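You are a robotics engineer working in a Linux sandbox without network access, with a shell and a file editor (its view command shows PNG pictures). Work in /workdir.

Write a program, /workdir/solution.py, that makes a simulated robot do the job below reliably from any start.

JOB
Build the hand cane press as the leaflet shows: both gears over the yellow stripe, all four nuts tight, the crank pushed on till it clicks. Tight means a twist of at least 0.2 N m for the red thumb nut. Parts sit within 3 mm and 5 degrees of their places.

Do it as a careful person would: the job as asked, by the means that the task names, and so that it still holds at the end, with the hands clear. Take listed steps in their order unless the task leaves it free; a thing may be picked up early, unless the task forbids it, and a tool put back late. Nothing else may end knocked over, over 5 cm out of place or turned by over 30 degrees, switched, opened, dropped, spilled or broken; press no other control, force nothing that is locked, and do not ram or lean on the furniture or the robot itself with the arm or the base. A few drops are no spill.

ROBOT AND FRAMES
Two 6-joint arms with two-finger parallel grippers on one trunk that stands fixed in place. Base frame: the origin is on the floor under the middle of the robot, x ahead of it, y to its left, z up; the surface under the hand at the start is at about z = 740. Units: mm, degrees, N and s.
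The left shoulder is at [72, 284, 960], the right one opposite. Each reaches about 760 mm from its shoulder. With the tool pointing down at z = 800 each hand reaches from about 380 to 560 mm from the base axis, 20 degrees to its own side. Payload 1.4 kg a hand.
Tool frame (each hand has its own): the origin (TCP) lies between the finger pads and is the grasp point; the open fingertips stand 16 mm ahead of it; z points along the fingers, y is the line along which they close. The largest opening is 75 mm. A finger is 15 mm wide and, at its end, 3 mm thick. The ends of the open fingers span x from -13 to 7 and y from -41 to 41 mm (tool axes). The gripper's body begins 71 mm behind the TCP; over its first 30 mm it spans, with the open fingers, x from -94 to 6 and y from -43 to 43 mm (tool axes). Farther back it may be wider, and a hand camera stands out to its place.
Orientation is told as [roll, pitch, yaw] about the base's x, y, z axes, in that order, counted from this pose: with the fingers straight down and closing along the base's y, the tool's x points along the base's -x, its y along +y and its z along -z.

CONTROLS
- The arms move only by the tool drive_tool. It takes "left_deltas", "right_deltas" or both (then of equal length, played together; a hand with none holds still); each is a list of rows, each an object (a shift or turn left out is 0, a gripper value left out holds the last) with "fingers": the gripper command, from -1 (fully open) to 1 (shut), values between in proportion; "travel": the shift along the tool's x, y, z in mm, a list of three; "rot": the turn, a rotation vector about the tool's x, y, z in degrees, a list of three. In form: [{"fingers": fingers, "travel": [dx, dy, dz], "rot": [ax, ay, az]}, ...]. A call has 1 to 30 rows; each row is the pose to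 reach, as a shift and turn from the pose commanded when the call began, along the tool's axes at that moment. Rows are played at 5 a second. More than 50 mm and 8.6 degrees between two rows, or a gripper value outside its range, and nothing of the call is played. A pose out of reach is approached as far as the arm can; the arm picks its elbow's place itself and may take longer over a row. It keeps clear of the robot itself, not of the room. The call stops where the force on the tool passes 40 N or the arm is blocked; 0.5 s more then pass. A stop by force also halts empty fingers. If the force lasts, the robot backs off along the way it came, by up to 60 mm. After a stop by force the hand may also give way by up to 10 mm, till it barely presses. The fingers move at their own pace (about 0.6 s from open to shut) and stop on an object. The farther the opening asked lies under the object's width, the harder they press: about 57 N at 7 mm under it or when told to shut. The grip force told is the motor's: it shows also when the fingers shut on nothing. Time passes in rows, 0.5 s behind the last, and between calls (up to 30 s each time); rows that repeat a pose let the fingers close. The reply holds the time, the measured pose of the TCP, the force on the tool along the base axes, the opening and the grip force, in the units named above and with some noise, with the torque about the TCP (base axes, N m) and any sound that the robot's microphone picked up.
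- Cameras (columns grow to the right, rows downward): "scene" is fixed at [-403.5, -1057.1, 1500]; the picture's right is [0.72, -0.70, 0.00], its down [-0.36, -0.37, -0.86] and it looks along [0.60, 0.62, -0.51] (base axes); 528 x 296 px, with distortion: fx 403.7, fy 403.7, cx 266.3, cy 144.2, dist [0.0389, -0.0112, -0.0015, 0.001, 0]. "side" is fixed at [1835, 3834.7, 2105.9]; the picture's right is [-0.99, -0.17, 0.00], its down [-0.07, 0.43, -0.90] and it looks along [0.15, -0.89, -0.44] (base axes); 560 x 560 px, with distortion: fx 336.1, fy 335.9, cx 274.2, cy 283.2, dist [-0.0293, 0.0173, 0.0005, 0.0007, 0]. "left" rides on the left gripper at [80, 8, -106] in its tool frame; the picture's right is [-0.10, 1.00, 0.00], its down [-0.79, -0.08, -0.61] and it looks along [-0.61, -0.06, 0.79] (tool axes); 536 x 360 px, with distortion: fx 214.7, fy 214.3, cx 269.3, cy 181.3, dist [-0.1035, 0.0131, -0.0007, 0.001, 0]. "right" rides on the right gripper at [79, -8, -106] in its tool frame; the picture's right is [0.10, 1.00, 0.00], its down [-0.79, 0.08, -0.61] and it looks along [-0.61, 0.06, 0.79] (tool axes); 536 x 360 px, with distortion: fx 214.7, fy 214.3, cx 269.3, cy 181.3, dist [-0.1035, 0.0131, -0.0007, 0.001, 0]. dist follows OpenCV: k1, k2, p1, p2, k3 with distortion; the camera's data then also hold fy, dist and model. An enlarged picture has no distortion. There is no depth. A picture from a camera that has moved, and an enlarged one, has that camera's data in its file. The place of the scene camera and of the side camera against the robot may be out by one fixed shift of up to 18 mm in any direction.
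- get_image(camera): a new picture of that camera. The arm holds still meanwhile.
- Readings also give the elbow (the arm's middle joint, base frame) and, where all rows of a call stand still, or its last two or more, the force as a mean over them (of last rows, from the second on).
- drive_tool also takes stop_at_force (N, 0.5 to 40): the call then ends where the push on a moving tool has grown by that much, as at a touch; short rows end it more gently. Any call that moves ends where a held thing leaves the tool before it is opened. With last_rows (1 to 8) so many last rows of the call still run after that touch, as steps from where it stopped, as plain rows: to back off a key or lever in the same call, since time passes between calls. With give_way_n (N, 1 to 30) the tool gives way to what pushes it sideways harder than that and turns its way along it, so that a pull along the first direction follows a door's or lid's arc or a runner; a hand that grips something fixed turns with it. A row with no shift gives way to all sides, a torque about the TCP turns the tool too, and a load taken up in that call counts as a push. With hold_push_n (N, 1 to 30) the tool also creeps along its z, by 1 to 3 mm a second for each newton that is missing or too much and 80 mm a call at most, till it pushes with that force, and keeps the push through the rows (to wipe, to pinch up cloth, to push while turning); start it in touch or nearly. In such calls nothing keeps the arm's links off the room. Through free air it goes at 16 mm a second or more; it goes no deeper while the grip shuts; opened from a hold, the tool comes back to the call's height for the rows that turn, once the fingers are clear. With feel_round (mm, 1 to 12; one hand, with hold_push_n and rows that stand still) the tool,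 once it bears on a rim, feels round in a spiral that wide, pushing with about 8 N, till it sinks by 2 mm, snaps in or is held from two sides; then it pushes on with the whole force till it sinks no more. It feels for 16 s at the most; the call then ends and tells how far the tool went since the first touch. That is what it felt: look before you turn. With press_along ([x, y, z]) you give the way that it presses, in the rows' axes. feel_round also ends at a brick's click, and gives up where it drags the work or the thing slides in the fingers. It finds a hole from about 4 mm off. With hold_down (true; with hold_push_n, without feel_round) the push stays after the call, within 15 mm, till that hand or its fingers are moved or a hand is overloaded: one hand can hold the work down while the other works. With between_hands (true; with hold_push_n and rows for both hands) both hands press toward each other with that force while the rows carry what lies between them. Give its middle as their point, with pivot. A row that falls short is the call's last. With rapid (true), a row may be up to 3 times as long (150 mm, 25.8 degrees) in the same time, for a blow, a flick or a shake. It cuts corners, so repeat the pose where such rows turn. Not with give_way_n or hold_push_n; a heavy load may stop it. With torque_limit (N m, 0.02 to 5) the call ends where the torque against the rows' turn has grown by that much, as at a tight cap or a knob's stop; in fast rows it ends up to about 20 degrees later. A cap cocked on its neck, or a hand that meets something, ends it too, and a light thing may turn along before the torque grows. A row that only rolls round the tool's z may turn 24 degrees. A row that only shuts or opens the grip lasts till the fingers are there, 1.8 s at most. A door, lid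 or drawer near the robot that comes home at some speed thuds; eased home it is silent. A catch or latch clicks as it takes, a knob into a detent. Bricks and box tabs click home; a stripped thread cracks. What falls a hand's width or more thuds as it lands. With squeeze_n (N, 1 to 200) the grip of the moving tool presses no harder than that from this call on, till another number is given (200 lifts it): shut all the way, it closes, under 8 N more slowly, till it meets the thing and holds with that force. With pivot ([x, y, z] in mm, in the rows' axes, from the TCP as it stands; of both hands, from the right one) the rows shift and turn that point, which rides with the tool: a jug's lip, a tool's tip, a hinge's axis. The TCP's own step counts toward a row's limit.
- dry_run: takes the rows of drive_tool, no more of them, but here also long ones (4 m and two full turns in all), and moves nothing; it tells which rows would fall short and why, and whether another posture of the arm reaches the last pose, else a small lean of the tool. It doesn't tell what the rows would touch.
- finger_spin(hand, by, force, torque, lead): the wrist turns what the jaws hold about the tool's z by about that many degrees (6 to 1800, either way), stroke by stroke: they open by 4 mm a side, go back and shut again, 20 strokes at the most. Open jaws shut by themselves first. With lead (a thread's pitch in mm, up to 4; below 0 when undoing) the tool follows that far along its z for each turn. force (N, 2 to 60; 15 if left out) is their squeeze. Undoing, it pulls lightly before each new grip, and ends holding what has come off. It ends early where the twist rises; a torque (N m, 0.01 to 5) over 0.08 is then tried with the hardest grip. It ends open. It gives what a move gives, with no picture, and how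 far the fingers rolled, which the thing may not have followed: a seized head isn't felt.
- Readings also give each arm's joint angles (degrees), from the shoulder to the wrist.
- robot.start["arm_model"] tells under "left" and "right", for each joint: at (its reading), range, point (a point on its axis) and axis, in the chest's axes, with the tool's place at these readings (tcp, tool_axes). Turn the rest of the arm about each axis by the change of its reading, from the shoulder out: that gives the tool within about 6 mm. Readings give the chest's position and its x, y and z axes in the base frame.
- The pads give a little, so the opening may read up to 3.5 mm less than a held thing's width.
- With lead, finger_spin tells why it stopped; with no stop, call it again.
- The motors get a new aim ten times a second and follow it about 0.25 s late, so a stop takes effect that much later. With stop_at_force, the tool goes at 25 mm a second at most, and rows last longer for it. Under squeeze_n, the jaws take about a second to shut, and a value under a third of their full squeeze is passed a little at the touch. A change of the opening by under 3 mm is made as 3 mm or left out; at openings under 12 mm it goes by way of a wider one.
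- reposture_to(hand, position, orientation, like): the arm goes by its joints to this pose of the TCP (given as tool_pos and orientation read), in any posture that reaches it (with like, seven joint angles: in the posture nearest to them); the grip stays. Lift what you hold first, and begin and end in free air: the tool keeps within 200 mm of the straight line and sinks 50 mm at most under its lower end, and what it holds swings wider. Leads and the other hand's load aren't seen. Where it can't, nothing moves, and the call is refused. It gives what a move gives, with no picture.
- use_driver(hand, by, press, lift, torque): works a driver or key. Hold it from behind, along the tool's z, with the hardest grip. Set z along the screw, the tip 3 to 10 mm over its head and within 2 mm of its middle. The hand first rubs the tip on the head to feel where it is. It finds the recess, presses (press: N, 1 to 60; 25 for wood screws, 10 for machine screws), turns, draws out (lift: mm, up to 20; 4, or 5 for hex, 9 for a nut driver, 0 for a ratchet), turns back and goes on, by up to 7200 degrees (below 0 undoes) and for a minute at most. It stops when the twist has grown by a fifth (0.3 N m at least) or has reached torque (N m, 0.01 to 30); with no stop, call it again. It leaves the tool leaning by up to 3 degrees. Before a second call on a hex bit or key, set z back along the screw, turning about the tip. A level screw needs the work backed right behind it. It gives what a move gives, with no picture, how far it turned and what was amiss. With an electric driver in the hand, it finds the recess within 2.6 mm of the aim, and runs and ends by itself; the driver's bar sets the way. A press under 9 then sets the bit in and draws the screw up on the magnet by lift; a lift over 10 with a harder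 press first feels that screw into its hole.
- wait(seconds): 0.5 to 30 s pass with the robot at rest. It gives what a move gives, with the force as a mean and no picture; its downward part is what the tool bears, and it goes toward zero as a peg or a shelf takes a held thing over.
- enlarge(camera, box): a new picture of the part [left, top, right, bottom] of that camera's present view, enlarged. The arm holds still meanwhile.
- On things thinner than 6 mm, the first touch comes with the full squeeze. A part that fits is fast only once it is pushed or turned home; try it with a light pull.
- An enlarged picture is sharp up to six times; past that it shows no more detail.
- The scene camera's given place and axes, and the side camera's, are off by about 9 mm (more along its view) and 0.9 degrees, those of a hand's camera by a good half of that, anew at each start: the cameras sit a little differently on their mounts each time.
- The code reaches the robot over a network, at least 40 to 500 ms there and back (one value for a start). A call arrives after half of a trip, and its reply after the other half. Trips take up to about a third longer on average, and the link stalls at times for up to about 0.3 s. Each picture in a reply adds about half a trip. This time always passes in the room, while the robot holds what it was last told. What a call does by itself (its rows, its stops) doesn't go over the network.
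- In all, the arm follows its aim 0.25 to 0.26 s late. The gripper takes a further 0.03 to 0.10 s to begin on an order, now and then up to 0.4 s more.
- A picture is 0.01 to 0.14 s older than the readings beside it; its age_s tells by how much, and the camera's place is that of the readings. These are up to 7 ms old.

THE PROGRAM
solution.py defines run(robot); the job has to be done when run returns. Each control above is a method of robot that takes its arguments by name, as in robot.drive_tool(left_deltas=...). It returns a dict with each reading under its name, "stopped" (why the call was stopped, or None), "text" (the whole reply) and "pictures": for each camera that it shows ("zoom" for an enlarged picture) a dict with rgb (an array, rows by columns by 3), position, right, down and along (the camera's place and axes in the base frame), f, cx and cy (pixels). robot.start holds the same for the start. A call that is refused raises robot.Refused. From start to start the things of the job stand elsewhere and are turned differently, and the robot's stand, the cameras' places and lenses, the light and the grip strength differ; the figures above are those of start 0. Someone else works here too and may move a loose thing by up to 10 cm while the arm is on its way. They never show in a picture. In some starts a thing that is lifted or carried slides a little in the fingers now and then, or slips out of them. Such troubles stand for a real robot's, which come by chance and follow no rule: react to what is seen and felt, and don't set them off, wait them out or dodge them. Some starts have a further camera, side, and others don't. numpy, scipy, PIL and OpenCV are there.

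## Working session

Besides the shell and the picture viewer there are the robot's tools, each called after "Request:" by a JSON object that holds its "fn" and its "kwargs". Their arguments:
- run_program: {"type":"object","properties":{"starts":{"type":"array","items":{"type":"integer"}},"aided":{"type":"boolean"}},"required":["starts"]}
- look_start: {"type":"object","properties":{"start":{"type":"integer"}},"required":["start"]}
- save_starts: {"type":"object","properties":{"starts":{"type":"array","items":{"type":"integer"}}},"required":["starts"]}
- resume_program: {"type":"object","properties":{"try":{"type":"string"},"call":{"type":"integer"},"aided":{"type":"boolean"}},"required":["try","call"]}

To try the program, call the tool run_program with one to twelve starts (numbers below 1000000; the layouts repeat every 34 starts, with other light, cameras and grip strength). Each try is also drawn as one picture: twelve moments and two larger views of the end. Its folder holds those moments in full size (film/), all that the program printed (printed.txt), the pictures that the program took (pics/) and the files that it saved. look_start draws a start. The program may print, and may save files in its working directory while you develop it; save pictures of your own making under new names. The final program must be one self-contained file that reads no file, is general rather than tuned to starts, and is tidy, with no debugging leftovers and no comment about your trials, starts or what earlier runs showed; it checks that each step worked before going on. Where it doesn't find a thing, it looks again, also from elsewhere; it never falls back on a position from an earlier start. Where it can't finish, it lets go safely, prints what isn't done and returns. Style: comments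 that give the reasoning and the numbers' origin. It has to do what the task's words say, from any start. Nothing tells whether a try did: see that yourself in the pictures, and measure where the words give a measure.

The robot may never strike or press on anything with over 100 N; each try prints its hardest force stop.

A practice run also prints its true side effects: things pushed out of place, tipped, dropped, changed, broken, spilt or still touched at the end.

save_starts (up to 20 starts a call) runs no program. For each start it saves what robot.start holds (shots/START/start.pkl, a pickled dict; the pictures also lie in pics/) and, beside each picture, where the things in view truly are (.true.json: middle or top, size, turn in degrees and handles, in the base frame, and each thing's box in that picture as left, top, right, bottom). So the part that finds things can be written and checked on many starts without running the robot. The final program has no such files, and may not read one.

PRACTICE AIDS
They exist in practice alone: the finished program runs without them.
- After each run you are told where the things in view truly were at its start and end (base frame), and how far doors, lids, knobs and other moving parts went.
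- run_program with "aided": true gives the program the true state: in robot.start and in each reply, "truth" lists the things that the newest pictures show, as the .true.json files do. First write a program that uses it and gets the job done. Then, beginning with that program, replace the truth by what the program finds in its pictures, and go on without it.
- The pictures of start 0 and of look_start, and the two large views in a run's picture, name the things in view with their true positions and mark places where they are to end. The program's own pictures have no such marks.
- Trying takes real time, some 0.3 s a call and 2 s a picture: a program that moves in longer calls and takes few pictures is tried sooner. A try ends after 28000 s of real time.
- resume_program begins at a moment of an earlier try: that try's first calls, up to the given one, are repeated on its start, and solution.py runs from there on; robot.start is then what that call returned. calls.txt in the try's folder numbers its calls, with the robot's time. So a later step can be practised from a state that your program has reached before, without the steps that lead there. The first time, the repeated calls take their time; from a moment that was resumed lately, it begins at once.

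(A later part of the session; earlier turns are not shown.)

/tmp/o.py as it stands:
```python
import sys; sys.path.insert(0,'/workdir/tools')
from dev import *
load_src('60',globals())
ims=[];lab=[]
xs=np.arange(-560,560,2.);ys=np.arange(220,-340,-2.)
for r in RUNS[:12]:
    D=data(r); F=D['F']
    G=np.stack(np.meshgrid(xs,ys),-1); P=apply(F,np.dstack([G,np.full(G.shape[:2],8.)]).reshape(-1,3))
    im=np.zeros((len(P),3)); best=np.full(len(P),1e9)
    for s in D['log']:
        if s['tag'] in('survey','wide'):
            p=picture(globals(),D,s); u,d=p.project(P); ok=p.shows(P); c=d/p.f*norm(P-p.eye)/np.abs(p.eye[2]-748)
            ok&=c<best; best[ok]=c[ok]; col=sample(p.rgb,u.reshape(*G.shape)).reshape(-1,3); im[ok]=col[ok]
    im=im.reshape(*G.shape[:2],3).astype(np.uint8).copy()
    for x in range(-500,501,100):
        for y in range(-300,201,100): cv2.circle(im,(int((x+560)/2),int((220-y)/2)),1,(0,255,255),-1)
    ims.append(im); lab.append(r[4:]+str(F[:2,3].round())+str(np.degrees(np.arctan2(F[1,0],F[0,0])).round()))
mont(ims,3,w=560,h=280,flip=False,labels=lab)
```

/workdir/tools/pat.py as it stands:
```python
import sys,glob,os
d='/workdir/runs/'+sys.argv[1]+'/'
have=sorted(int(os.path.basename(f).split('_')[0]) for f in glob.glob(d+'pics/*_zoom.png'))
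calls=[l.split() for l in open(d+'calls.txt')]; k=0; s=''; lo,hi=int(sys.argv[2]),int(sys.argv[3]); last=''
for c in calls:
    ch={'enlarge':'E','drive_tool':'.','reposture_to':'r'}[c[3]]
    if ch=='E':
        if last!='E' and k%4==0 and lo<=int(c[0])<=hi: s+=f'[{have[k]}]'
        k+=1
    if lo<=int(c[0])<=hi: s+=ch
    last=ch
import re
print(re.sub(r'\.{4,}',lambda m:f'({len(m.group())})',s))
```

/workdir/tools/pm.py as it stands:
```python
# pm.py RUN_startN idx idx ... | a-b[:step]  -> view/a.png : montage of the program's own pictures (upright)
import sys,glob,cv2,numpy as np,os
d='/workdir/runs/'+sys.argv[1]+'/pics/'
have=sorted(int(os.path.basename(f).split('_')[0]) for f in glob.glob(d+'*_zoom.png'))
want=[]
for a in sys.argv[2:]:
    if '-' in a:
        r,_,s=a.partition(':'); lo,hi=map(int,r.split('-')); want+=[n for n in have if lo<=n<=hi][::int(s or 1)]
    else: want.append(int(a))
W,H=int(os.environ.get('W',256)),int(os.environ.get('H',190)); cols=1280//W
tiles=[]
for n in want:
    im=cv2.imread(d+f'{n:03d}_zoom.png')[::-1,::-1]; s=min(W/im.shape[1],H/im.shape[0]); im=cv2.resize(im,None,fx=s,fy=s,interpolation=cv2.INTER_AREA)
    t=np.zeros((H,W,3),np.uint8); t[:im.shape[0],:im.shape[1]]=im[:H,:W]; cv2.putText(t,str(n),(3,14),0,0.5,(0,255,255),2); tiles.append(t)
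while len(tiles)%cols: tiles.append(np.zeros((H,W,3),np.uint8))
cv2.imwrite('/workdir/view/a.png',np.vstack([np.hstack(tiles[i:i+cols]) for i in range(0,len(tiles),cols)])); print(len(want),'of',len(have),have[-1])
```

```bash
cd /workdir && cat src/75_find.py; cat tools/survey_test.py
```

```text
# ----------------------------------------------------------------------------
# Recognising parts in a picture
# ----------------------------------------------------------------------------
# Outline likenesses: a wrong fit stays under the first; above the second it can't be bettered.
FAIR_FIT, GOOD_FIT = 0.62, 0.78


def smoothness(picture, kind, skin):
    """Lowers the likeness of a part of plain steel on a striped patch: a roller's flutes offer edges to any model."""
    if not kind.shape.shiny:
        return 1.0
    u = picture.project(skin)[0][None]
    level = sample(picture.rgb, u) + 25
    contrast = np.hypot(norm(sample(picture.gx, u) / level), norm(sample(picture.gy, u) / level))
    return 1 - 0.4 * ramp(np.median(contrast), 0.08, 0.14)


def likeness(picture, kind, T, screens=()):
    """How well the picture bears out a part at pose T, from 0 to 1, and the share of it that is in view."""
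    edges = Edges(picture, kind.shape, T, 3, kind.colour, screens)
    seen = kind.shape.seen_skin(apply(inv(T), picture.eye), 150)
    skin = apply(T, kind.shape.skin[seen[kind.shape.coloured(seen, T[2, :3])]])
    skin = skin[picture.shows(skin, screens)]
    if edges.count < 20 or len(skin) < 10:
        return 0.0, 0.0
    met = (edges.weight * np.exp(-0.5 * (edges.offset / 1.2) ** 2)).sum(1)
    met = met / (met + 0.1)
    tint = sample(picture.colour(kind.colour), picture.project(skin)[0][None]).mean()
    rim = edges.outline / (edges.outline.sum() + 1)
    around = sample(picture.colour(kind.colour), (edges.u + 5 * edges.n)[None])[0] @ rim
    score = (met.mean() + met @ rim) / 2 * (0.4 + 0.6 * tint) * (1 - 0.3 * ramp(around, 0.25, 0.6))
    return score * smoothness(picture, kind, skin), edges.share


def outline_likeness(picture, kind, T, screens=()):
    """As likeness, for a close look at a part that is expected there: glare or shade may spoil much of its colour."""
    edges = Edges(picture, kind.shape, T, 4, None, screens)
    skin = apply(T, kind.shape.skin[kind.shape.seen_skin(apply(inv(T), picture.eye), 150)])
    skin = skin[picture.shows(skin, screens)]
    if edges.outline.sum() < 15 or edges.count < 20 or len(skin) < 10:
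        return 0.0, 0.0
    # The models are true to about 0.45 mm.
    met = (edges.weight * np.exp(-0.5 * (edges.offset / max(1.2, 0.45 * picture.scale(T[:3, 3]))) ** 2)).sum(1)
    met = met / (met + 0.1)
    tint = sample(picture.colour(kind.colour), picture.project(skin)[0][None]).mean()
    score = (met.mean() + met[edges.outline].mean()) / 2 * (1.2 if kind in ROLLERS else 1)      # teeth make a ragged outline
    return score * ramp(tint, -0.25, 0.35) * smoothness(picture, kind, skin), edges.share


def refine(picture, kind, T, stiffness, mm, screens=(), belief=None):
    """Fits a part whose edges may lie so many mm off in the picture."""
    per_mm = picture.scale(apply(T, kind.shape.middle))
    reaches = np.geomspace(max(mm * per_mm, 4), 3, 3 + (mm * per_mm > 12)).astype(int)
    T = fit(picture, kind.shape, T, stiffness, reaches, kind.colour, screens, belief, 200)[0]
    if kind is NUT and per_mm > 3:      # from near, its ribs show; glare often hides the red of its top
        return max([fit(picture, kind.shape, T @ turn('z', a), stiffness, (8, 5, 3, 3), None, screens) for a in (0, 10, -10)],
                   key=lambda found: found[1])[0]
    return T


def best_fit(picture, kind, starts, stiffness, mm, screens=()):
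    """The best (outline likeness, share in view, pose) that these starting poses lead to, by colour or without it."""
    found = []
    for T in starts:
        reaches = np.geomspace(max(mm * picture.scale(apply(T, kind.shape.middle)), 4), 3, 4).astype(int)
        plain = fit(picture, kind.shape, T, stiffness, reaches, None, screens, None, 200)[0]
        for other in (refine(picture, kind, T, stiffness, mm, screens), plain):
            found.append((*outline_likeness(picture, kind, other, screens), other))
    return max(found, key=lambda entry: entry[0])


def right_way_round(picture, T, screens=()):
    """A nut's pose T, turned over if need be: its outline fits either way, but only one end shows the brass boss."""
    over, slant = T @ shift(z=4) @ turn('x', 180), unit(apply(inv(T), picture.eye))[2]
    boss_first, top_first = (T, over) if slant < 0 else (over, T)
    ring = apply(boss_first, prism('z', [-8], circle(6.4, (0, 0), 24)))
    ring = ring[picture.shows(ring, screens)]
    if abs(slant) < 0.25 or len(ring) < 6:
        return T
    return boss_first if sample(picture.colour('brass'), picture.project(ring)[0][None]).mean() > 0.45 else top_first


def recognise(picture, kind, pixel, screens=()):
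    """The best (likeness, pose) for a part of this kind that lies on the table at about this pixel."""
    shape, best = kind.shape, (0.0, None)
    foot = TABLE_Z + BOARD + (CRADLE if kind in ROLLERS else -2)      # rollers lie in cradles; a few parts are off the boards
    for leaning in (False, True)[:1 + kind.leans]:
        turns = kind.any_way() if leaning else kind.flat
        middles = turns @ shape.middle
        poses = np.tile(np.eye(4), (len(turns), 1, 1))
        poses[:, :3, :3] = turns
        poses[:, :3, 3] = picture.on_level(np.tile(pixel, (len(turns), 1)), foot - kind.lowest(turns) + middles[:, 2]) - middles
        for T in guesses(picture, shape, kind.colour, poses, 0.5, 8 if leaning else 4, 0.08):
            T[:3, 3] += (picture.eye - T[:3, 3]) * (foot - kind.lowest(T[:3, :3]) - T[2, 3]) / (picture.eye - T[:3, 3])[2]
            T = refine(picture, kind, T, springs((10, 10, 3), 10 if leaning else (0.6, 0.6, 10)), 0.1 * shape.radius + 2, screens)
            score, share = likeness(picture, kind, T, screens)
            # Most parts lie flat and the right way up; a part that is mostly hidden proves little.
            score *= min(1, 0.1 + share) * (1 - 0.04 * leaning - 0.08 * ramp((T @ kind.twins)[:, 2, 2].max(), 0.7, -0.5))
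            score *= 1 - 0.5 * ramp(abs(T[2, 3] + kind.lowest(T[:3, :3]) - foot), 10, 25)
            if score > best[0]:
                best = (score, T)
        if best[0] > kind.sure + 0.05 or best[0] < 0.25:
            break
    return best


def outline_mask(picture, shape, T):
    mask = np.zeros(picture.size[::-1], np.uint8)
    for piece in shape.pieces:
        u, depth = picture.project(apply(T, piece))
        if depth.min() > 20:
            cv2.fillConvexPoly(mask, cv2.convexHull(np.clip(u, -5000, 5000).round().astype(np.int32)), 1)
    spare = int(np.clip(4 * picture.f / picture.project(apply(T, shape.middle))[1], 1, 20))      # 4 mm
    return cv2.dilate(mask, np.ones((2 * spare + 1,) * 2)) > 0


def spots(picture, kind, zone, most):
    """Pixels in the zone (a mask) round which there is enough of the kind's colour to be such a part."""
    scale = 0.25
    tint = picture.shrunk(picture.colour(kind.colour) * zone, scale)
    rows, columns = np.indices(tint.shape)
    pixels = (np.dstack([columns, rows]) + 0.5) / scale - 0.5
    per_mm = scale * picture.f / picture.project(picture.on_level(pixels, TABLE_Z + 20))[1]
    sides = np.sort(np.ptp(kind.shape.corners, axis=0))
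    sigma = 0.5 * kind.shape.radius * np.median(per_mm)
    # The colour's area within a Gaussian window, against that of the part's smallest face.
    area = cv2.GaussianBlur(tint / per_mm ** 2, (0, 0), sigma, borderType=cv2.BORDER_CONSTANT) * 2 * np.pi * sigma ** 2
    found = []
    while len(found) < most and area.max() > 0.3 * sides[0] * sides[1]:
        at = np.unravel_index(area.argmax(), area.shape)
        found.append(pixels[at])
        area[np.hypot(rows - at[0], columns - at[1]) < 0.7 * np.sqrt(sides[1] * sides[2]) * per_mm[at]] = 0
    return found


class Part:
    def __init__(self, kind, T):
        self.kind, self.pose, self.fitted = kind, T, False
        self.rise = 0.0      # how much higher than that it showed in the last close look, by the arm's errors

    @property
    def middle(self):
        return apply(self.pose, self.kind.shape.middle)

    def overlaps(self, other):
        """Whether the two would fill the same room, so that one of them is a mistake."""
        small, large = sorted((self, other), key=lambda part: part.kind.shape.radius)
        points = apply(inv(large.pose) @ small.pose, small.kind.shape.skin[::5])
        return np.mean(large.kind.shape.distance(points) < 3) > 0.3


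class Ground:
    """The table top and the two boards as convex outlines in the base's x and y, from their colours."""
    CELL = 3.0

    def __init__(self, pictures, bench):
        self.bench = bench
        cells = np.stack(np.meshgrid(np.arange(-570, 570, self.CELL), np.arange(-390, 240, self.CELL), [BOARD / 2]), -1)[:, :, 0]
        self.cells = apply(bench, cells)
        votes = np.zeros((3,) + cells.shape[:2])
        for picture in pictures:
            u, depth = picture.project(self.cells)
            hidden = np.any([outline_mask(picture, shape, T) for shape, T, _ in picture.screens + [(FRAME, bench, 0)]], axis=0)
            weight = picture.inside(u) * (1 - sample(hidden.astype(np.float32), u)) * (300 / np.maximum(depth, 150)) ** 4
            votes += weight * np.array([np.ones_like(weight), *[sample(picture.colour(c), u) for c in ('wood', 'board')]])
        seen, wood, board = votes
        board = self.patches(board > 0.5 * seen + 0.01, 5)
        self.boards = [self.rectangle(self.cells[half]) for half in (board & (cells[..., 0] < 0), board & (cells[..., 0] > 0))
                       if half.sum() * self.CELL ** 2 > 100 ** 2]
        top = board | self.patches(wood > 0.5 * seen + 0.01, 11)
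        self.table = cv2.convexHull(self.cells[top][:, :2].astype(np.float32))[:, 0]

    def patches(self, mask, thinnest):
        """A mask without streaks under so many cells wide, and without patches under 60 mm square."""
        mask = cv2.morphologyEx(mask.astype(np.uint8), cv2.MORPH_CLOSE, np.ones((3, 3)))
        labels, stats = cv2.connectedComponentsWithStats(cv2.morphologyEx(mask, cv2.MORPH_OPEN, np.ones((thinnest,) * 2)))[1:3]
        return (labels > 0) & (stats[:, 4] * self.CELL ** 2 > 60 ** 2)[labels]

    @staticmethod
    def rectangle(points):
        """The rectangle round the points along whose sides most of them lie; parts may hide its corners."""
        turns = rot('z', np.arange(0, 90, 0.5))[:, :2, :2]
        turned = points[::3, :2] @ turns
        low, high = turned.min(1), turned.max(1)
        k = ((turned < low[:, None] + 10) | (turned > high[:, None] - 10)).sum((1, 2)).argmax()
        return np.array([low[k], (high[k, 0], low[k, 1]), high[k], (low[k, 0], high[k, 1])]) @ turns[k].T

    @staticmethod
    def within(outline, points):
        """How far points lie inside a convex outline, in mm."""
        inward = unit((np.roll(outline, -1, axis=0) - outline) @ [[0, 1], [-1, 0]])
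        inward *= np.sign(np.sum((outline.mean(0) - outline) * inward, axis=1))[:, None]
        return (points[..., :2] @ inward.T - np.sum(outline * inward, axis=1)).min(-1)

    def on_board(self, points):
        return np.max([self.within(b, points) for b in self.boards] + [np.full(points.shape[:-1], -1e3)], axis=0)

    def height(self, points):
        """The level of what lies beneath; a board's edge is known to a few mm only."""
        return TABLE_Z + BOARD * ramp(self.on_board(points), -5, -1)

    def beyond(self, points):
        """How far points lie behind the far edge of the nearer board, where the leaflet and the wall begin."""
        local = apply(inv(self.bench), points)
        ends = [apply(inv(self.bench), np.c_[b, np.zeros(4)]) for b in self.boards]
        far = [max([e[:, 1].max() for e in ends if s * e[:, 0].mean() > 0] + [80]) for s in (-1, 1)]
        return local[..., 1] - np.where(local[..., 0] < -150, far[0], far[1])

    def zone(self, picture):
        """The pixels in which a part that lies on the table could show."""
        points = picture.on_level(np.dstack(np.indices(picture.size[::-1])[::-1]), TABLE_Z + 15)
        return (self.within(self.table, points) > -15) & (self.beyond(points) < 12)


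def long_end(pictures, T):
    """How much steel shows where only the long roller has a shaft; the two are alike otherwise."""
    steel = [0.5]
    for picture in pictures:
        if picture.shows(apply(T, [(-50, 0, 0), (100, 0, 0)])).all():
            end = apply(refine(picture, SHORT, T, springs(5, 2), 6), [(x, 0, 0) for x in range(84, 101, 2)])
            steel.append(sample(picture.colour(SHORT.colour), picture.project(end)[0][None]).mean())
    return np.mean(steel)


def find_parts(pictures, ground, press, known):
    """Looks for all parts that are not among the known ones; returns those found."""
    zones, screens, parts = [ground.zone(picture) for picture in pictures], [], list(known)

    def explain(shape, T):
        screens.append((shape, T, 1.0))
        for picture, zone in zip(pictures, zones):
            zone &= ~outline_mask(picture, shape, T)

    for picture, zone in zip(pictures, zones):
        for shape, T, _ in picture.screens:
            zone &= ~outline_mask(picture, shape, T)
    for shape, T in [(FRAME, press)] + [(part.kind.shape, part.pose) for part in known]:
        explain(shape, T)

    def possible(part):
        return (ground.within(ground.table, part.middle) > -8 and ground.beyond(part.middle) < 5
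                and not any(part.overlaps(other) for other in parts))

    # First the sure matches of all kinds, so that no weak one takes the spot of another kind's part.
    tried = {kind: [] for kind in SOUGHT}
    for doubt, kind in itertools.product((0, 0.1, 0.2), SOUGHT):
        for _ in range(SOUGHT[kind] - sum(kind is (SHORT if part.kind is LONG else part.kind) for part in parts)):
            # Spots far from a picture's border go first: there the whole part shows.
            places = [(picture, u) for picture, zone in zip(pictures, zones) for u in spots(picture, kind, zone, 4)]
            places.sort(key=lambda place: -np.minimum(place[1], place[0].size - place[1]).min() / place[0].f)
            for picture, u in places:
                if not any(other is picture and norm(spot - u) < 12 for _, _, other, spot in tried[kind]):
                    score, T = recognise(picture, kind, u, screens)
                    tried[kind].append((score, Part(kind, T), picture, u))
                    if score > kind.sure and possible(Part(kind, T)):
                        break
            fits = [entry for entry in tried[kind] if entry[0] > kind.sure - doubt and possible(entry[1])]
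            if not fits:
                break
            parts.append(max(fits, key=lambda entry: entry[0])[1])
            explain(kind.shape, parts[-1].pose)
    rollers = [part for part in parts[len(known):] if part.kind is SHORT]
    if rollers and not any(part.kind is LONG for part in known):
        ends = [long_end(pictures, part.pose) for part in rollers]
        if max(ends) > 0.5 or sum(part.kind is SHORT for part in parts) == 2:
            rollers[np.argmax(ends)].kind = LONG
    return parts[len(known):]


# offline survey on the saved overview pictures of runs: survey_test.py 024_start5 ...
import sys; sys.path.insert(0,'/workdir/tools')
from off import *
offline(globals())
for r in sys.argv[1:]:
    d=f'/workdir/runs/{r}'; job=restore(None,d+'/ck/survey.pkl'); n=STATE['calls']; pics=[]
    for f in sorted(glob.glob(d+'/ov/*.pkl')):
        if int(f[-8:-4])>n: break
        s=pickle.load(open(f,'rb'))
        if s['where']!='overview' or len(pics)>=10: continue
        p=dict(s['pic']); p['rgb']=cv2.imdecode(p['rgb'],1); h=s['opening']/2; tool=s['tool']
        P_=Picture(p,s['camera'],[(FINGER_SHAPES[0], tool @ shift(y=h), 1), (FINGER_SHAPES[1], tool @ shift(y=-h), 1),(BODY_SHAPE, tool, 3.0)],job.hands[s['side']].gains); P_.fits={}; P_.n=0; pics.append(P_)
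    SC={}; _c=globals().get('_c0') or recognise; _c0=_c
    def recognise(*a):
        r=_c(*a); SC[id(r[1])]=r[0]; return r
    t=time.process_time(); found=find_parts(pics,job.world.ground,job.world.press,[]); old=job.world.parts
    new=[f'{p.kind.name}{p.middle[:2].round()}' for p in found if not any(o.kind is p.kind and norm(o.middle-p.middle)<12 for o in old)]
    gone=[f'{p.kind.name}{p.middle[:2].round()}' for p in old if not any(o.kind is p.kind and norm(o.middle-p.middle)<12 for o in found)]
    print(r,len(pics),len(found),len(old),f't{time.process_time()-t:.0f}','NEW',new,'GONE',gone,'weak',[f'{p.kind.name}{SC[id(p.pose)]:.2f}' for p in found if SC[id(p.pose)]<p.kind.sure],flush=True)
```

```bash
cd /workdir && python3 tools/pat.py 035_start88 0 330; W=426 H=300 python3 tools/pm.py 035_start88 36-75; cat exp/spy.py; cat exp/o.py exp/r1.py
```

```text
rr.[4]EE..EE..[14]E.E.E.E.[24]E..E.E.E.[35]E.E.E.E.[45]E.E.E..E.[56]E.E.E.E..[67]E.E.E.E.[76]E.E.E..E.[87]E.E.E.E.[96]E.E..EE(6)[111]E.E(6)EE(4)[128]E.E(6)E..E(19)[164]E.E..E.E..[176]E(4)E..EE.[188]EE(10)EE(8)[212]EE(7)EE.[225]EE.E(4)E.[236]EE.EE(12)[254]EE(6)EE(8)[273]EE.EE.[279]E..EE(4)E.[291]EE.EE(14)[312]EE.EE..[319]EE(5)E.E(6)[336]E(6)E.EE.[349]EE(13)EE.[368]E.
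15 of 162 528
# ---- development wrapper: logs, overlays, checkpoints ----
import pickle,time,os,functools,traceback,builtins
np.set_printoptions(precision=1,suppress=True,linewidth=200)
LOGF=open('log.txt','w'); os.makedirs('ov',exist_ok=True); os.makedirs('ck',exist_ok=True)
STATE=dict(calls=0,depth=0,pic=None,t=0.)
def log(*a):
    LOGF.write(f"{STATE['calls']:4d} {'  '*STATE['depth']}"+' '.join(f'{x:.2f}' if isinstance(x,(float,np.floating)) else str(x) for x in a)+'\n'); LOGF.flush()
SHAPES={k.name:k.shape for k in [*SOUGHT,LONG]}; SHAPES.update(frame=FRAME,cradles=CRADLES,f0=FINGER_SHAPES[0],f1=FINGER_SHAPES[1],body=BODY_SHAPE)
NAMED={**{'S'+n:s for n,s in SHAPES.items()},**{'K'+k.name:k for k in [*SOUGHT,LONG]}}
class Spy:
    def __init__(s,r): s.r=r; s.start=r.start
    def __getattr__(s,n):
        f=getattr(s.r,n)
        if n=='Refused': return f
        def g(**k):
            r=f(**k); STATE['calls']+=1; STATE['t']=r.get('time',STATE['t']); STATE['reply']=r
            if r.get('truth'): STATE['truth']=r['truth']
            if STATE['t']>globals().get('LIMIT',1e9): raise KeyboardInterrupt('time')
            t=r['text']; extra=[l for l in t.split('\n') if l.strip() and not l.startswith(('left_','right_','time','chest')) and 'joints allow' not in l and not l.startswith(('stops so far','hardest press','head pan'))]
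            if n!='enlarge' and (r['stopped'] or extra): log('!!',n,r['stopped'],' | '.join(extra)[:400])
            return r
        return g
def flush_pic():
    p=STATE['pic']
    if p is None: return
    im=(255*np.clip(p.rgb/255,0,1)**0.8).astype(np.uint8); im=cv2.resize(im,None,fx=2,fy=2,interpolation=cv2.INTER_CUBIC)
    for (S,_),(T,scr) in p.fits.items():
        k,_=S.seen_edges(apply(inv(T),p.eye)); X=apply(T,S.points[k]); X=X[p.shows(X,scr)]
        for a,b in (p.project(X)[0]*2+.5).round().astype(int): cv2.circle(im,(int(a),int(b)),1,(255,0,255) if S is FRAME else (0,255,255),-1)
    cv2.imwrite(f'ov/{p.n:04d}.jpg',im[::-1,::-1,::-1],[1,88]); STATE['pic']=None
_look,_fit,_like=Hand.look,fit,likeness
def look_(s,*a,**k):
    flush_pic(); p=_look(s,*a,**k); p.n=STATE['calls']; p.fits={}; STATE['pic']=p
    d=dict(STATE['reply']['pictures']['zoom']); d['rgb']=cv2.imencode('.png',d['rgb'])[1]
    pickle.dump(dict(pic=d,camera=p.camera,tool=s.tool,opening=s.opening,gains=s.gains.copy(),side=s.side,held=s.held if s.part else None,kind=s.part.kind.name if s.part else None,
        press=JOB[0].world.press if JOB and JOB[0].world else None,where=STATE.get('where')),open(f'ov/{p.n:04d}.pkl','wb'))
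    return p
Hand.look=look_
def fit(picture,shape,T,stiffness,reaches,colour=None,screens=(),belief=None,most=400):
    r=_fit(picture,shape,T,stiffness,reaches,colour,screens,belief,most)
    if not STATE.get('quiet') and hasattr(picture,'fits'):
        if most==600 and len(reaches)>1: return r
        picture.fits[(shape,tuple(np.round(T[:3,3]/40)))]=(r[0],screens)
        log('fit',[n for n,s in SHAPES.items() if s is shape],r[1],r[2].count,gap(T,r[0]))
    return r
def likeness(picture,kind,T,screens=()):
    r=_like(picture,kind,T,screens)
    if not STATE.get('quiet'): log('likeness',kind.name,*r)
    return r
_best=best_fit
def best_fit(picture,kind,starts,stiffness,mm,screens=()):
    q=STATE.get('quiet'); STATE['quiet']=True
    try: r=_best(picture,kind,starts,stiffness,mm,screens)
    finally: STATE['quiet']=q
    if not q and hasattr(picture,'fits'):
        key=(kind.shape,tuple(np.round(r[2][:3,3]/40)))
        picture.scores=getattr(picture,'scores',{})
        if r[0]>picture.scores.get(key,-1): picture.scores[key]=r[0]; picture.fits[key]=(r[2],screens)
        log('best',kind.name,r[0],r[1],gap(starts[0],r[2]))
    return r
def _mishap(s,*a):
    Exception.__init__(s,*a); log('MISHAP',*a)
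Mishap.__init__=_mishap
def quiet(name):
    f=globals()[name]
    def g(*a,**k):
        q=STATE.get('quiet'); STATE['quiet']=True
        try: r=f(*a,**k)
        finally: STATE['quiet']=q
        if not q and name=='recognise':
            log('recognise',a[1].name,r[0])
            if r[1] is not None: a[0].fits[(a[1].shape,'r')]=(r[1],())
        if name=='find_parts':
            for p in r:
                log('found',p.kind.name,p.middle,'up',p.pose[2,:3])
                for pic in a[0]: pic.fits[(p.kind.shape,id(p))]=(p.pose,())
            for pic in a[0]: STATE['pic']=pic; flush_pic()
        return r
    globals()[name]=g
for n in ('recognise','find_parts','seek_frame'): quiet(n)
def brief(x):
    if isinstance(x,Hand): return x.name
    if isinstance(x,Part): return f'{x.kind.name}@{x.middle}'
    if isinstance(x,Place): return f'{x.kind.name}>{x.pose[:3,3]}'
    if isinstance(x,np.ndarray): return f'T{x[:3,3]}' if x.shape==(4,4) else str(x) if x.size<8 else '.'
    if isinstance(x,(tuple,list)) and len(x)<5: return '('+','.join(brief(y) for y in x)+')'
    if isinstance(x,(float,np.floating)): return f'{x:.2f}'
    return str(x) if isinstance(x,(int,bool,str,np.integer,np.bool_,type(None))) else '.'
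def trace(cls,name):
    f=getattr(cls,name)
    def g(s,*a,**k):
        log(name,*[brief(x) for x in a]); STATE['depth']+=1; w=STATE.get('where'); STATE['where']=name
        try: r=f(s,*a,**k)
        finally: STATE['depth']-=1; STATE['where']=w
        log(name,'->',brief(r)); return r
    setattr(cls,name,g)
def aimed(name):
    f=getattr(Hand,name)
    def g(s,T,*a,**k):
        r=f(s,T,*a,**k); log(s.name,name,T[:3,3],'miss',gap(T,s.tool),'F',s.reading('contact_force'),'open',s.opening); return r
    setattr(Hand,name,g)
for n in ('glide','settle'): aimed(n)
aimed('rattle')
_grip=Hand.grip
def grip_(s,o,*a,**k):
    T=s.tool; _grip(s,o,*a,**k); log(s.name,'grip',o,'->',s.opening,s.reading('finger_force'),'moved',gap(T,s.tool))
Hand.grip=grip_
_both=drive_both
def drive_both(hands,aims,*a,**k):
    r=_both(hands,aims,*a,**k); log('both',*[f"{h.tool[:3,3]} lag{gap(forward(h.side,q[-1]),h.tool)} F{h.reading('contact_force')}" for h,q in zip(hands,aims)]); return r
_arch=Bench.arch
def arch_(s,h,q,*a):
    r=_arch(s,h,q,*a); log(h.name,'arch',q,'miss',gap(forward(h.side,q),h.tool),'dq',(h.q-q).round(2).tolist()); return r
Bench.arch=arch_
for c in (Bench,Handler,Builder):
    for n,f in list(vars(c).items()):
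        if callable(f) and not isinstance(f,staticmethod) and n not in('__init__','arch','travel','viewpoint','sight_frame','balance','relocate','attempt','end_costs','fit_frame','build','left_to_do','check_way'): trace(c,n)
def held_log(name):
    f=getattr(Builder,name)
    def g(s,hand,*a,**k):
        r=None
        try: r=f(s,hand,*a,**k); return r
        finally:
            if hand.part:
                press=r if isinstance(r,np.ndarray) else a[1] if name=='push_on' else None
                if press is not None:
                    T=inv(press)@hand.tool@hand.held; log('HELD',name,T[:3,3],rotvec(T[:3,:3]),'F',hand.reading('contact_force'))
    setattr(Builder,name,g)
for n in ('insert','push_on','line_up'): held_log(n)
_see=Builder.see_nut
def see_(s,stroke,end):
    _see(s,stroke,end); log('NUT',end,'h',stroke.height,'turns',stroke.place.turns,'skew',stroke.skew,'miss',gap(stroke.tool(end),stroke.hand.tool),'span',stroke.span)
Builder.see_nut=see_
def truth():
    T=STATE.get('truth') or []; f=[t for t in T if 'frame' in t['name']]
    if not f: return log('TRUTH none')
    F=pose((*f[0]['centre'][:2],740),rot('z',f[0]['yaw'])); W=JOB[0].world.press
    if F[:3,0]@W[:3,0]<0: F=F@turn('z',180)
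    out=[]
    for t in T:
        c=apply(inv(F),t['centre'])
        if abs(c[0])<150 and abs(c[1])<90 and t is not f[0]: out.append(f"{t['name'].split()[0][:5]}{c.round().astype(int).tolist()}y{(t['yaw']-f[0]['yaw']+90)%180-90:.0f}t{t['tilt']}".replace(' ',''))
    log('TRUTH',f[0]['centre'][:2],f[0]['yaw'],' '.join(out))
JOB=[]; TRACE=[]
_take=Hand.take
def take_(s,reply,command):
    _take(s,reply,command); TRACE.append(dict(j=s.reading('joint angles'),pos=s.reading('tool_pos'),call=STATE['calls'],side=s.side,q=s.read_q,aim=joints(s.side,s.command),F=s.reading('contact_force'),M=s.reading('ft_torque'),part=s.part.kind.name if s.part else None,where=STATE.get('where'),tag=STATE.get('tag'),true=s.q,bias=s.bias.copy(),held=s.held))
Hand.take=take_
class P(pickle.Pickler):
    def persistent_id(s,o):
        if isinstance(o,Spy): return 'robot'
        if isinstance(o,(Shape,Kind)):
            for n,v in NAMED.items():
                if v is o: return n
        if isinstance(o,type) and o.__name__ in('Hand','Part','World','Ground','Place','Builder'): return 'C'+o.__name__
def checkpoint(job,tag,**extra):
    flush_pic(); P(open(f'ck/{tag}.pkl','wb')).dump((STATE['calls'],job,extra)); log('CHECKPOINT',tag,'call',STATE['calls'],'t',STATE['t'],'cpu',time.process_time(),'rss',__import__('resource').getrusage(0).ru_maxrss//1000,time.strftime('%H:%M:%S'))
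def restore(robot,path):
    class U(pickle.Unpickler):
        def persistent_load(s,n): return robot if n=='robot' else globals()[n[1:]] if n[0]=='C' else NAMED[n]
    STATE['calls'],job,extra=U(open(path,'rb')).load()
    fresh=leaflet()
    for a,b in zip(fresh,job.steps):
        for x,y in zip(a,b): x.part=y.part; x.turns=getattr(y,'turns',0.); x.done=getattr(y,'done',y.part is not None)
    for h in job.hands.values():
        for k,v in dict(bias=np.zeros(6),weight=0.,push=np.zeros(3),retreat=[],clicked=False).items(): h.__dict__.setdefault(k,v)
        h.__dict__.pop('droop',None)
    for p in job.world.parts: p.__dict__.setdefault('rise',0.)
    job.hands[1].mate,job.hands[-1].mate=job.hands[-1],job.hands[1]; job.world.hands=job.hands; job.world.__dict__.setdefault('missed',[]); job.__dict__.setdefault('doubts',[]); job.steps=fresh; job.__dict__.setdefault('frame_moved',False); JOB[:]=[job]
    return job
_play=Hand.play
def play_(s,aims,*a,**k):
    r=_play(s,aims,*a,**k)
    if STATE.get('where') in('screw_down','tighten'): log('play',len(aims),k,r,'M',s.reading('ft_torque').round(2).tolist(),'F',s.reading('contact_force'),'lag',gap(s.tool,forward(s.side,aims[-1])))
    return r
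Hand.play=play_
def guarded(f):
    def run(robot):
        try: f(Spy(robot))
        except (Exception,KeyboardInterrupt): log(traceback.format_exc()); builtins.print(traceback.format_exc()[-600:])
        flush_pic(); pickle.dump(TRACE,open('trace.pkl','wb'))
    return run
ORDER=[7,8]
LIMIT=1800
@guarded
def run(robot):
    job=Builder(robot); JOB[:]=[job]
    job.get_bearings(); job.survey(); checkpoint(job,'survey')
    job.attempt(job.draw_near,job.end_costs); checkpoint(job,'near')
    failed=set()
    for n in ORDER:
        step=job.steps[n]
        for m in range(step[0].kind.count):
            if failed & {2,3,4,5} and n in (3,4,5,6,10) or 7 in failed and n==8: continue
            try: job.attempt(job.fit_one,step)
            except Unfinished as e: log('UNFINISHED',e); failed.add(n)
            truth(); checkpoint(job,f's{n}_{m}')
    job.stand_clear()
    job.view_frame(job.hands[-1],60,45,0); truth()
    job.view_frame(job.hands[1],20,50,0); truth()
    print('failed',failed,'doubts',job.doubts)
```

View /workdir/view/a.png

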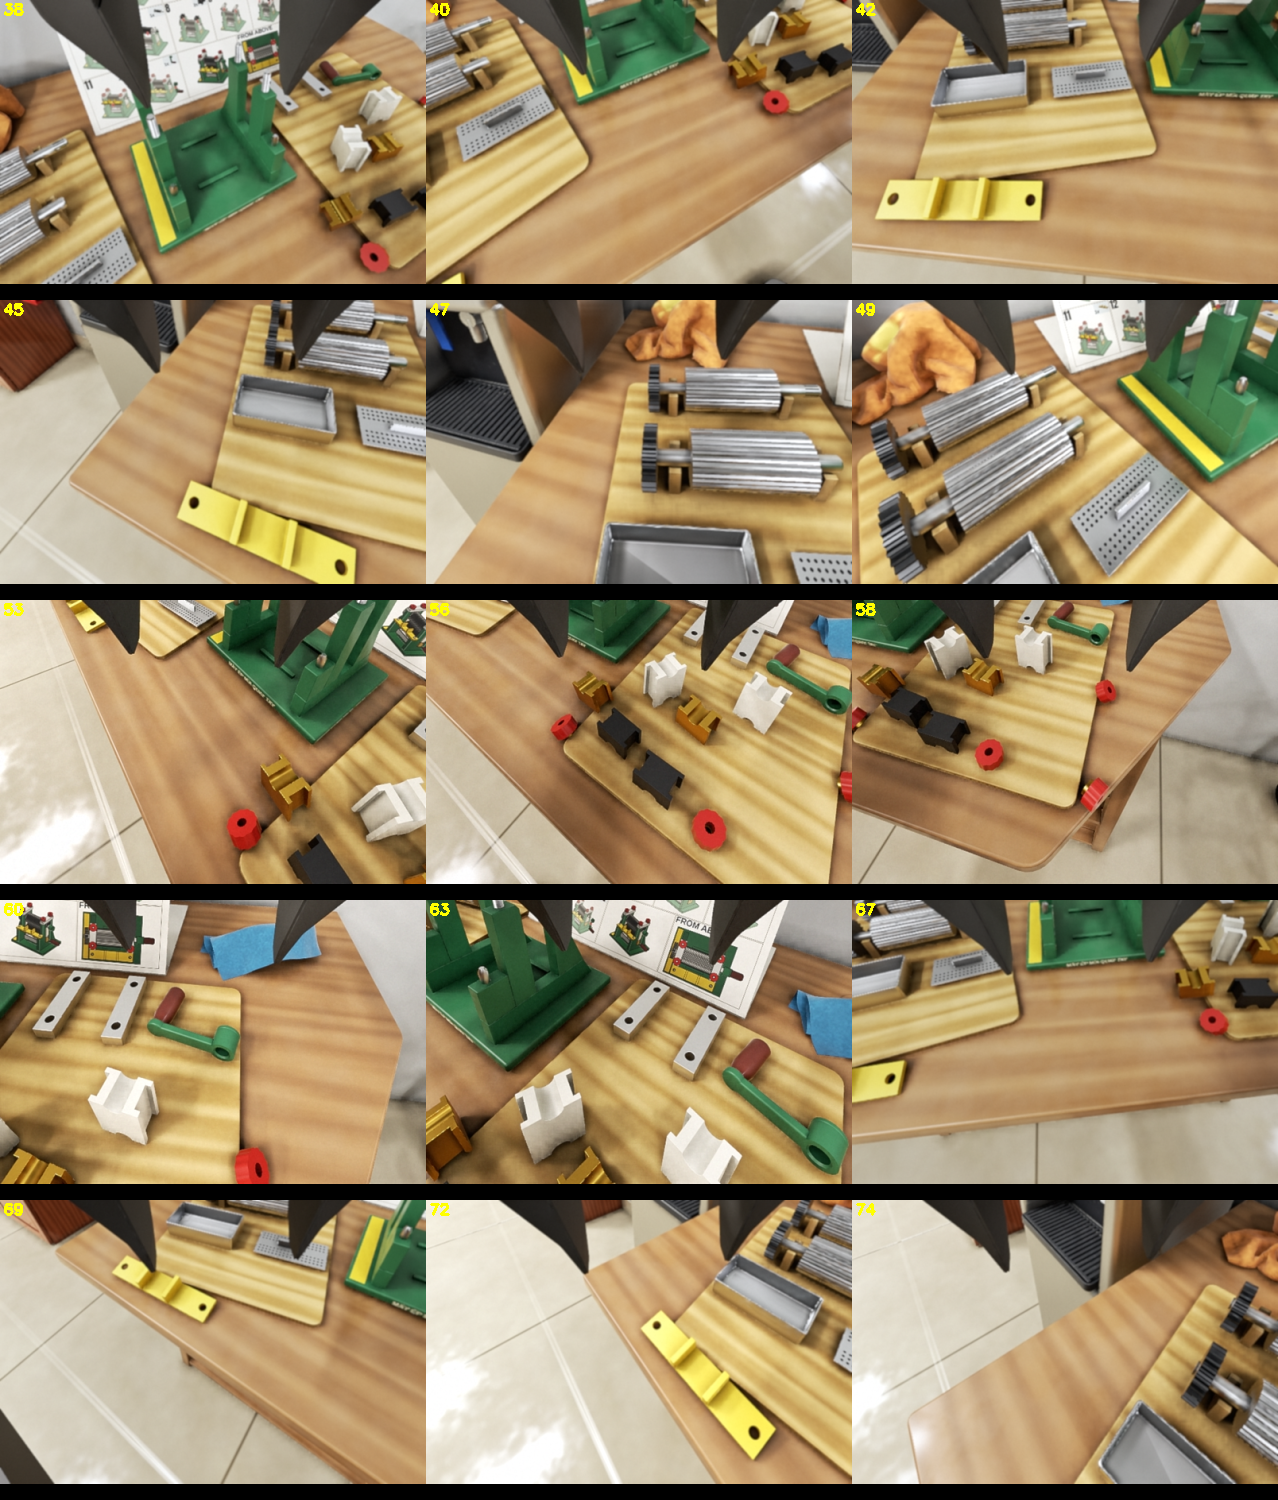

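```bash
cd /workdir && printf 'ORDER=[0]\nLIMIT=260\n' > exp/o.py && tools/build.sh 99 exp/spy.py exp/o.py exp/r1.py && cat tools/fake.py tools/plan_all.py tools/off.py; ls -d runs/*/ck/survey.pkl | wc -l; df -h /workdir | tail -1
```

```text
# logic smoke test with a perfect robot and stubbed vision
import sys; sys.path.insert(0,'/workdir/tools')
from off import *
offline(globals())
def look2(s,*a,**k):
    p=_look(s,*a,**k); p.fits={}; p.n=0; return p
Hand.look=look2
import types
def fit(picture,shape,T,*a,**k): return T,0.8,types.SimpleNamespace(count=400)
right_way_round=lambda p,T,s: T
_c=Builder.caught
Builder.caught=lambda s,h,w: _c(s,h,w) or np.random.rand()<.7
def likeness(*a,**k): return 0.8,1.0
outline_likeness=likeness
def best_fit(p,k,starts,*a,**kk): return 0.9,1.0,starts[0].copy()
Hand.touches=lambda *a: True
def guesses(picture,shape,colour,poses,*a,**k): return [poses[0].copy()]
class Fake:
    start=None; Refused=KeyError; turned=0
    def __init__(s): s.T={}; s.open={'left':75.,'right':75.}; s.t=0; s.rows=0
    def reply(s,stopped=None,text=''):
        r=dict(stopped=stopped,text=text,time=s.t)
        for n,T in s.T.items():
            r.update({n+'_tool_pos':T[:3,3],n+'_orientation':Rotation.from_matrix(T[:3,:3]@TOOL_DOWN).as_euler('xyz',degrees=True),n+'_opening':s.open[n],n+'_contact_force':np.zeros(3),n+'_ft_torque':np.array([0,0,.5*(np.random.rand()<.3)]),n+'_finger_force':0.,n+'_joint angles':np.zeros(7)})
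        return r
    def drive_tool(s,**k):
        stopped=None
        for h in JOB[0].hands.values():
            rows=k.get(h.name+'_deltas')
            if not rows: continue
            assert len(rows)<=30; last=np.eye(4); m=3 if k.get('rapid') else 1
            for r in rows:
                D=pose(r.get('travel',(0,0,0)),from_rotvec(r.get('rot',(0,0,0)))); g=gap(last,D); assert norm(g[:3])<50*m and norm(g[3:])<8.6*m,g; last=D
                if 'fingers' in r: s.open[h.name]=(1-r['fingers'])*37.5 or WIDTH[0]
            s.T[h.name]=h.command@last; s.t+=len(rows)*.2+.5
            if k.get('torque_limit'):
                s.turned+=1
                if s.turned%16 in(14,15,0): stopped='torque'
        return s.reply(stopped,'heard: click' if np.random.rand()<0.3 and STATE.get('where')=='push_on' else '')
    def enlarge(s,camera,box):
        h=[h for h in JOB[0].hands.values() if h.name==camera][0]; C=s.T[camera]@h.told_mount; r=s.reply()
        r['pictures']={'zoom':dict(rgb=np.zeros((36,54,3),np.uint8),position=C[:3,3],right=C[:3,0],down=C[:3,1],along=C[:3,2],f=10,cx=27,cy=18)}; return r
    def wait(s,seconds): return s.reply()
    def reposture_to(s,**k): return s.reply()
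WIDTH=[25.]
_sq=World.pick_costs
def pc(s,side,part,*a,**k):
    c=_sq(s,side,part,*a,**k); return c
_g=Hand.grip
def g(s,o,*a,**k):
    f=sys._getframe(1).f_locals
    if o==0 and 'kind' in f and 'i' in f: WIDTH[0]=float(f['kind'].widths[f['i']])
    elif o==0: WIDTH[0]=25.
    _g(s,o,*a,**k)
Hand.grip=g
F=Fake(); robot=Spy(F)
job=restore(robot,sys.argv[1] if len(sys.argv)>1 else '/workdir/runs/015_start2/ck/near.pkl')
for h in job.hands.values(): F.T[h.name]=h.read_pose()
for p in job.world.parts:
    if p.kind is BRIDGE and len(sys.argv)<2: p.pose=pose((666,p.pose[1,3],755),rot('z',90))
_s=Builder.sight; N=[0]
def sight(s,hand,press,*a):
    N[0]+=1
    if N[0] in (3,17,40): raise Mishap('test')
    return _s(s,hand,press,*a)
Builder.sight=sight
for n,step in enumerate(job.steps):
    for m in range(step[0].kind.count):
        job.attempt(job.fit_one,step); print(n,m,STATE['calls'],round(F.t),round(time.process_time()),end=' | ',flush=True)
job.stand_clear(); print(job.left_to_do())
import resource; print("RSS",resource.getrusage(resource.RUSAGE_SELF).ru_maxrss/1e3)
# whole job with a perfect robot, from each layout's survey
import sys; sys.path.insert(0,'/workdir/tools')
src=open('/workdir/tools/fake.py').read(); exec(src[:src.index('F=Fake()')])
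Fake.reposture_to=lambda s,**k:s.reply()
Builder.view_frame=lambda *a:True
Builder.check_place=lambda *a:None
def survey_of(n): return sorted(glob.glob(f'/workdir/runs/02[4-8]_start{n}/ck/survey.pkl'))[-1]
EV=[]
def wrap(cls,name,after):
    f=getattr(cls,name)
    def g(s,*a,**k):
        r=f(s,*a,**k); after(s,r,*a); return r
    setattr(cls,name,g)
wrap(Handler,'put_down',lambda s,r,h,T:EV.append(f'put{h.name[0]}{T[:2,3].round().astype(int).tolist()}'.replace(' ','')))
_pc=World.pick_costs; LAST={}
def taken(s,r,part,side,onward):
    if r is None: EV.append('miss')
    elif LAST['c']>13: EV.append(f"c{LAST['c']:.0f}")
def pc(s,side,part,later=None,without=None):
    r=_pc(s,side,part,later,without)
    if later is not None: LAST['c']=(r[0]+later[:,None]).min()
    return r
World.pick_costs=pc
wrap(Handler,'take',taken)
wrap(Handler,'search',lambda s,r,p:EV.append('search'))
Bench.note_parts=lambda s,p:[]
def screw(s,place):
    w=s.world
    o=max([(w.strokes(side,place,next(pinches((0,0,3),Y_AXIS,-UP,26,[t],[9]))[0]).max(),t) for side in s.hands for t in range(-40,41,5)],key=lambda o:min(o[0],200)-abs(o[1]))
    if o[0]<150 or abs(o[1])>10: EV.append(f'stroke{o[0]}/{o[1]}')
Builder.screw_down=screw
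for n in sys.argv[1:]:
    F=Fake(); job=restore(Spy(F),survey_of(n)); t=time.process_time()
    for h in job.hands.values(): F.T[h.name]=h.read_pose(); h.bias[:]=0
    out=[]
    def note(name):
        if EV: out.append(f"{name}({' '.join(EV)})"); EV.clear()
    job.attempt(job.draw_near,job.end_costs); note('near')
    for step in job.steps:
        for m in range(step[0].kind.count):
            try: job.attempt(job.fit_one,step)
            except Unfinished as e:
                EV.append('FAIL '+str(e)[:12])
                pl=[p for p in step if not p.part][0]; pl.part=Part(pl.kind,pl.pose); pl.part.fitted=pl.done=True; job.world.parts.append(pl.part)
            if step[0].kind is CRANK: EV.append(str([round(rotvec(p.pose[:3,:3])[0]) for p in step if p.part]))
            note(step[0].kind.name.split()[0])
    print(n,job.world.press[:2,3].round(),*out,f'T{F.t:.0f} cpu{time.process_time()-t:.0f}',flush=True)
# offline: load sources + spy's restore
import sys; sys.path.insert(0,'/workdir/tools')
from dev import *
def offline(g):
    load_src('99',g); os.makedirs('/tmp/off',exist_ok=True); os.chdir('/tmp/off'); exec(open('/workdir/exp/spy.py').read(),g)
62
/dev/vda        252G   18G   64G  22% /
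```

Request:
{"fn": "run_program", "kwargs": {"starts": [83,88]}}

```text
start 83: the program ran to its end; ended at 264 s after 185 calls; force stops 0; side effects: none; picture: runs/036_start83/film.png
truly, at the start (base frame, mm): short-shafted roller middle [648.0, 279.0, 780.0], turned -127.0 degrees; hand press frame middle [663.0, -10.0, 831.0], turned -90.0 degrees; long-shafted roller middle [739.0, 277.0, 780.0], turned -129.0 degrees; juice pan middle [551.0, 321.0, 761.0], turned 95.0 degrees; pulp strainer middle [577.0, 192.0, 758.0], turned -83.0 degrees; feed plate middle [455.0, 278.0, 759.0], turned 61.0 degrees; brass bearing block middle [521.0, -198.0, 762.0], turned 128.0 degrees; white spacer block middle [631.0, -180.0, 775.0], turned -90.0 degrees; black top block middle [504.0, -136.0, 758.0], turned -161.0 degrees; clamp bridge middle [714.0, -178.0, 755.0], turned -145.0 degrees; brass bearing block middle [556.0, -255.0, 762.0], turned -90.0 degrees; white spacer block middle [577.0, -300.0, 775.0], turned -104.0 degrees; black top block middle [481.0, -255.0, 761.0], turned -90.0 degrees; clamp bridge middle [714.0, -255.0, 755.0], turned -90.0 degrees; red thumb nut middle [454.0, -305.0, 756.0], turned -179.0 degrees; red thumb nut middle [539.0, -317.0, 756.0], turned -90.0 degrees
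truly, at the end (base frame, mm): short-shafted roller middle [648.0, 279.0, 780.0], turned -139.0 degrees; hand press frame middle [476.0, -10.0, 831.0], turned -91.0 degrees; long-shafted roller middle [739.0, 277.0, 780.0], turned -142.0 degrees; juice pan middle [475.0, -8.0, 768.0], turned 89.0 degrees; pulp strainer middle [577.0, 192.0, 758.0], turned -83.0 degrees; feed plate middle [455.0, 278.0, 759.0], turned 61.0 degrees; brass bearing block middle [521.0, -198.0, 762.0], turned 128.0 degrees; white spacer block middle [631.0, -180.0, 775.0], turned -90.0 degrees; black top block middle [501.0, 173.0, 761.0], turned -179.0 degrees; clamp bridge middle [714.0, -178.0, 755.0], turned -145.0 degrees; brass bearing block middle [556.0, -255.0, 762.0], turned -90.0 degrees; white spacer block middle [577.0, -300.0, 775.0], turned -104.0 degrees; black top block middle [481.0, -255.0, 761.0], turned -90.0 degrees; clamp bridge middle [714.0, -255.0, 755.0], turned -90.0 degrees; red thumb nut middle [454.0, -305.0, 756.0], turned -179.0 degrees; red thumb nut middle [539.0, -317.0, 756.0], turned -90.0 degrees
)))
    ~~~~~~~~~^^^^^^^^^^^^^^^^^^^^^^^^^^^^^^^^^^^^^^^^^^^^^^^^^^^^^^^^^^^^^^^^^^^^^^^^^^^^^^^^^^^^^
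  File "solution.py", line 2741, in play_
    r=_play(s,aims,*a,**k)
  File "solution.py", line 820, in play
    self.take(self.robot.drive_tool(**{self.name + '_deltas': rows}, **options), command)
              ~~~~~~~~~~~~~~~~~~~~~^^^^^^^^^^^^^^^^^^^^^^^^^^^^^^^^^^^^^^^^^^^^
  File "solution.py", line 2586, in g
    if STATE['t']>globals().get('LIMIT',1e9): raise KeyboardInterrupt('time')
                                              ^^^^^^^^^^^^^^^^^^^^^^^^^^^^^^^
KeyboardInterrupt: time

start 88: the program ran to its end; ended at 260 s after 144 calls; force stops 0; side effects: cp pan is still touched; picture: runs/036_start88/film.png
truly, at the start (base frame, mm): short-shafted roller middle [549.0, 407.0, 780.0], turned -123.0 degrees; hand press frame middle [554.0, 137.0, 831.0], turned -89.0 degrees; long-shafted roller middle [640.0, 413.0, 780.0], turned -125.0 degrees; juice pan middle [458.0, 445.0, 761.0], turned -78.0 degrees; pulp strainer middle [486.0, 314.0, 758.0], turned -78.0 degrees; feed plate middle [337.0, 429.0, 757.0], turned 94.0 degrees; brass bearing block middle [415.0, 23.0, 759.0], turned 171.0 degrees; white spacer block middle [469.0, -43.0, 775.0], turned 65.0 degrees; black top block middle [391.0, -36.0, 761.0], turned 173.0 degrees; clamp bridge middle [614.0, -30.0, 755.0], turned -90.0 degrees; brass bearing block middle [454.0, -97.0, 762.0], turned 169.0 degrees; white spacer block middle [505.0, -147.0, 775.0], turned -10.0 degrees; black top block middle [376.0, -93.0, 761.0], turned 179.0 degrees; clamp bridge middle [614.0, -105.0, 755.0], turned -90.0 degrees; red thumb nut middle [368.0, -148.0, 756.0], turned -162.0 degrees; red thumb nut middle [365.0, 19.0, 751.0], turned 143.0 degrees
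truly, at the end (base frame, mm): short-shafted roller middle [549.0, 407.0, 780.0], turned -133.0 degrees; hand press frame middle [439.0, 136.0, 831.0], turned -86.0 degrees; long-shafted roller middle [640.0, 413.0, 780.0], turned -136.0 degrees; juice pan middle [437.0, 134.0, 863.0], turned 95.0 degrees; pulp strainer middle [486.0, 314.0, 758.0], turned -78.0 degrees; feed plate middle [337.0, 429.0, 757.0], turned 94.0 degrees; brass bearing block middle [563.0, -309.0, 760.0], turned -19.0 degrees; white spacer block middle [469.0, -43.0, 775.0], turned 65.0 degrees; black top block middle [391.0, -36.0, 761.0], turned 173.0 degrees; clamp bridge middle [614.0, -30.0, 755.0], turned -90.0 degrees; brass bearing block middle [454.0, -97.0, 762.0], turned 169.0 degrees; white spacer block middle [505.0, -147.0, 775.0], turned -10.0 degrees; black top block middle [376.0, -93.0, 761.0], turned 179.0 degrees; clamp bridge middle [614.0, -105.0, 755.0], turned -90.0 degrees; red thumb nut middle [368.0, -148.0, 756.0], turned -162.0 degrees; red thumb nut middle [401.0, 296.0, 756.0], turned -137.0 degrees
pening, **options)
           ~~~~~~~~~^^^^^^^^^^^^^^^^^^^^^^^^^^^^^^^^^^^^^^^^^^^^^^^^^^^^^^^^^^^^^^^
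  File "solution.py", line 2741, in play_
    r=_play(s,aims,*a,**k)
  File "solution.py", line 820, in play
    self.take(self.robot.drive_tool(**{self.name + '_deltas': rows}, **options), command)
              ~~~~~~~~~~~~~~~~~~~~~^^^^^^^^^^^^^^^^^^^^^^^^^^^^^^^^^^^^^^^^^^^^
  File "solution.py", line 2586, in g
    if STATE['t']>globals().get('LIMIT',1e9): raise KeyboardInterrupt('time')
                                              ^^^^^^^^^^^^^^^^^^^^^^^^^^^^^^^
KeyboardInterrupt: time
```

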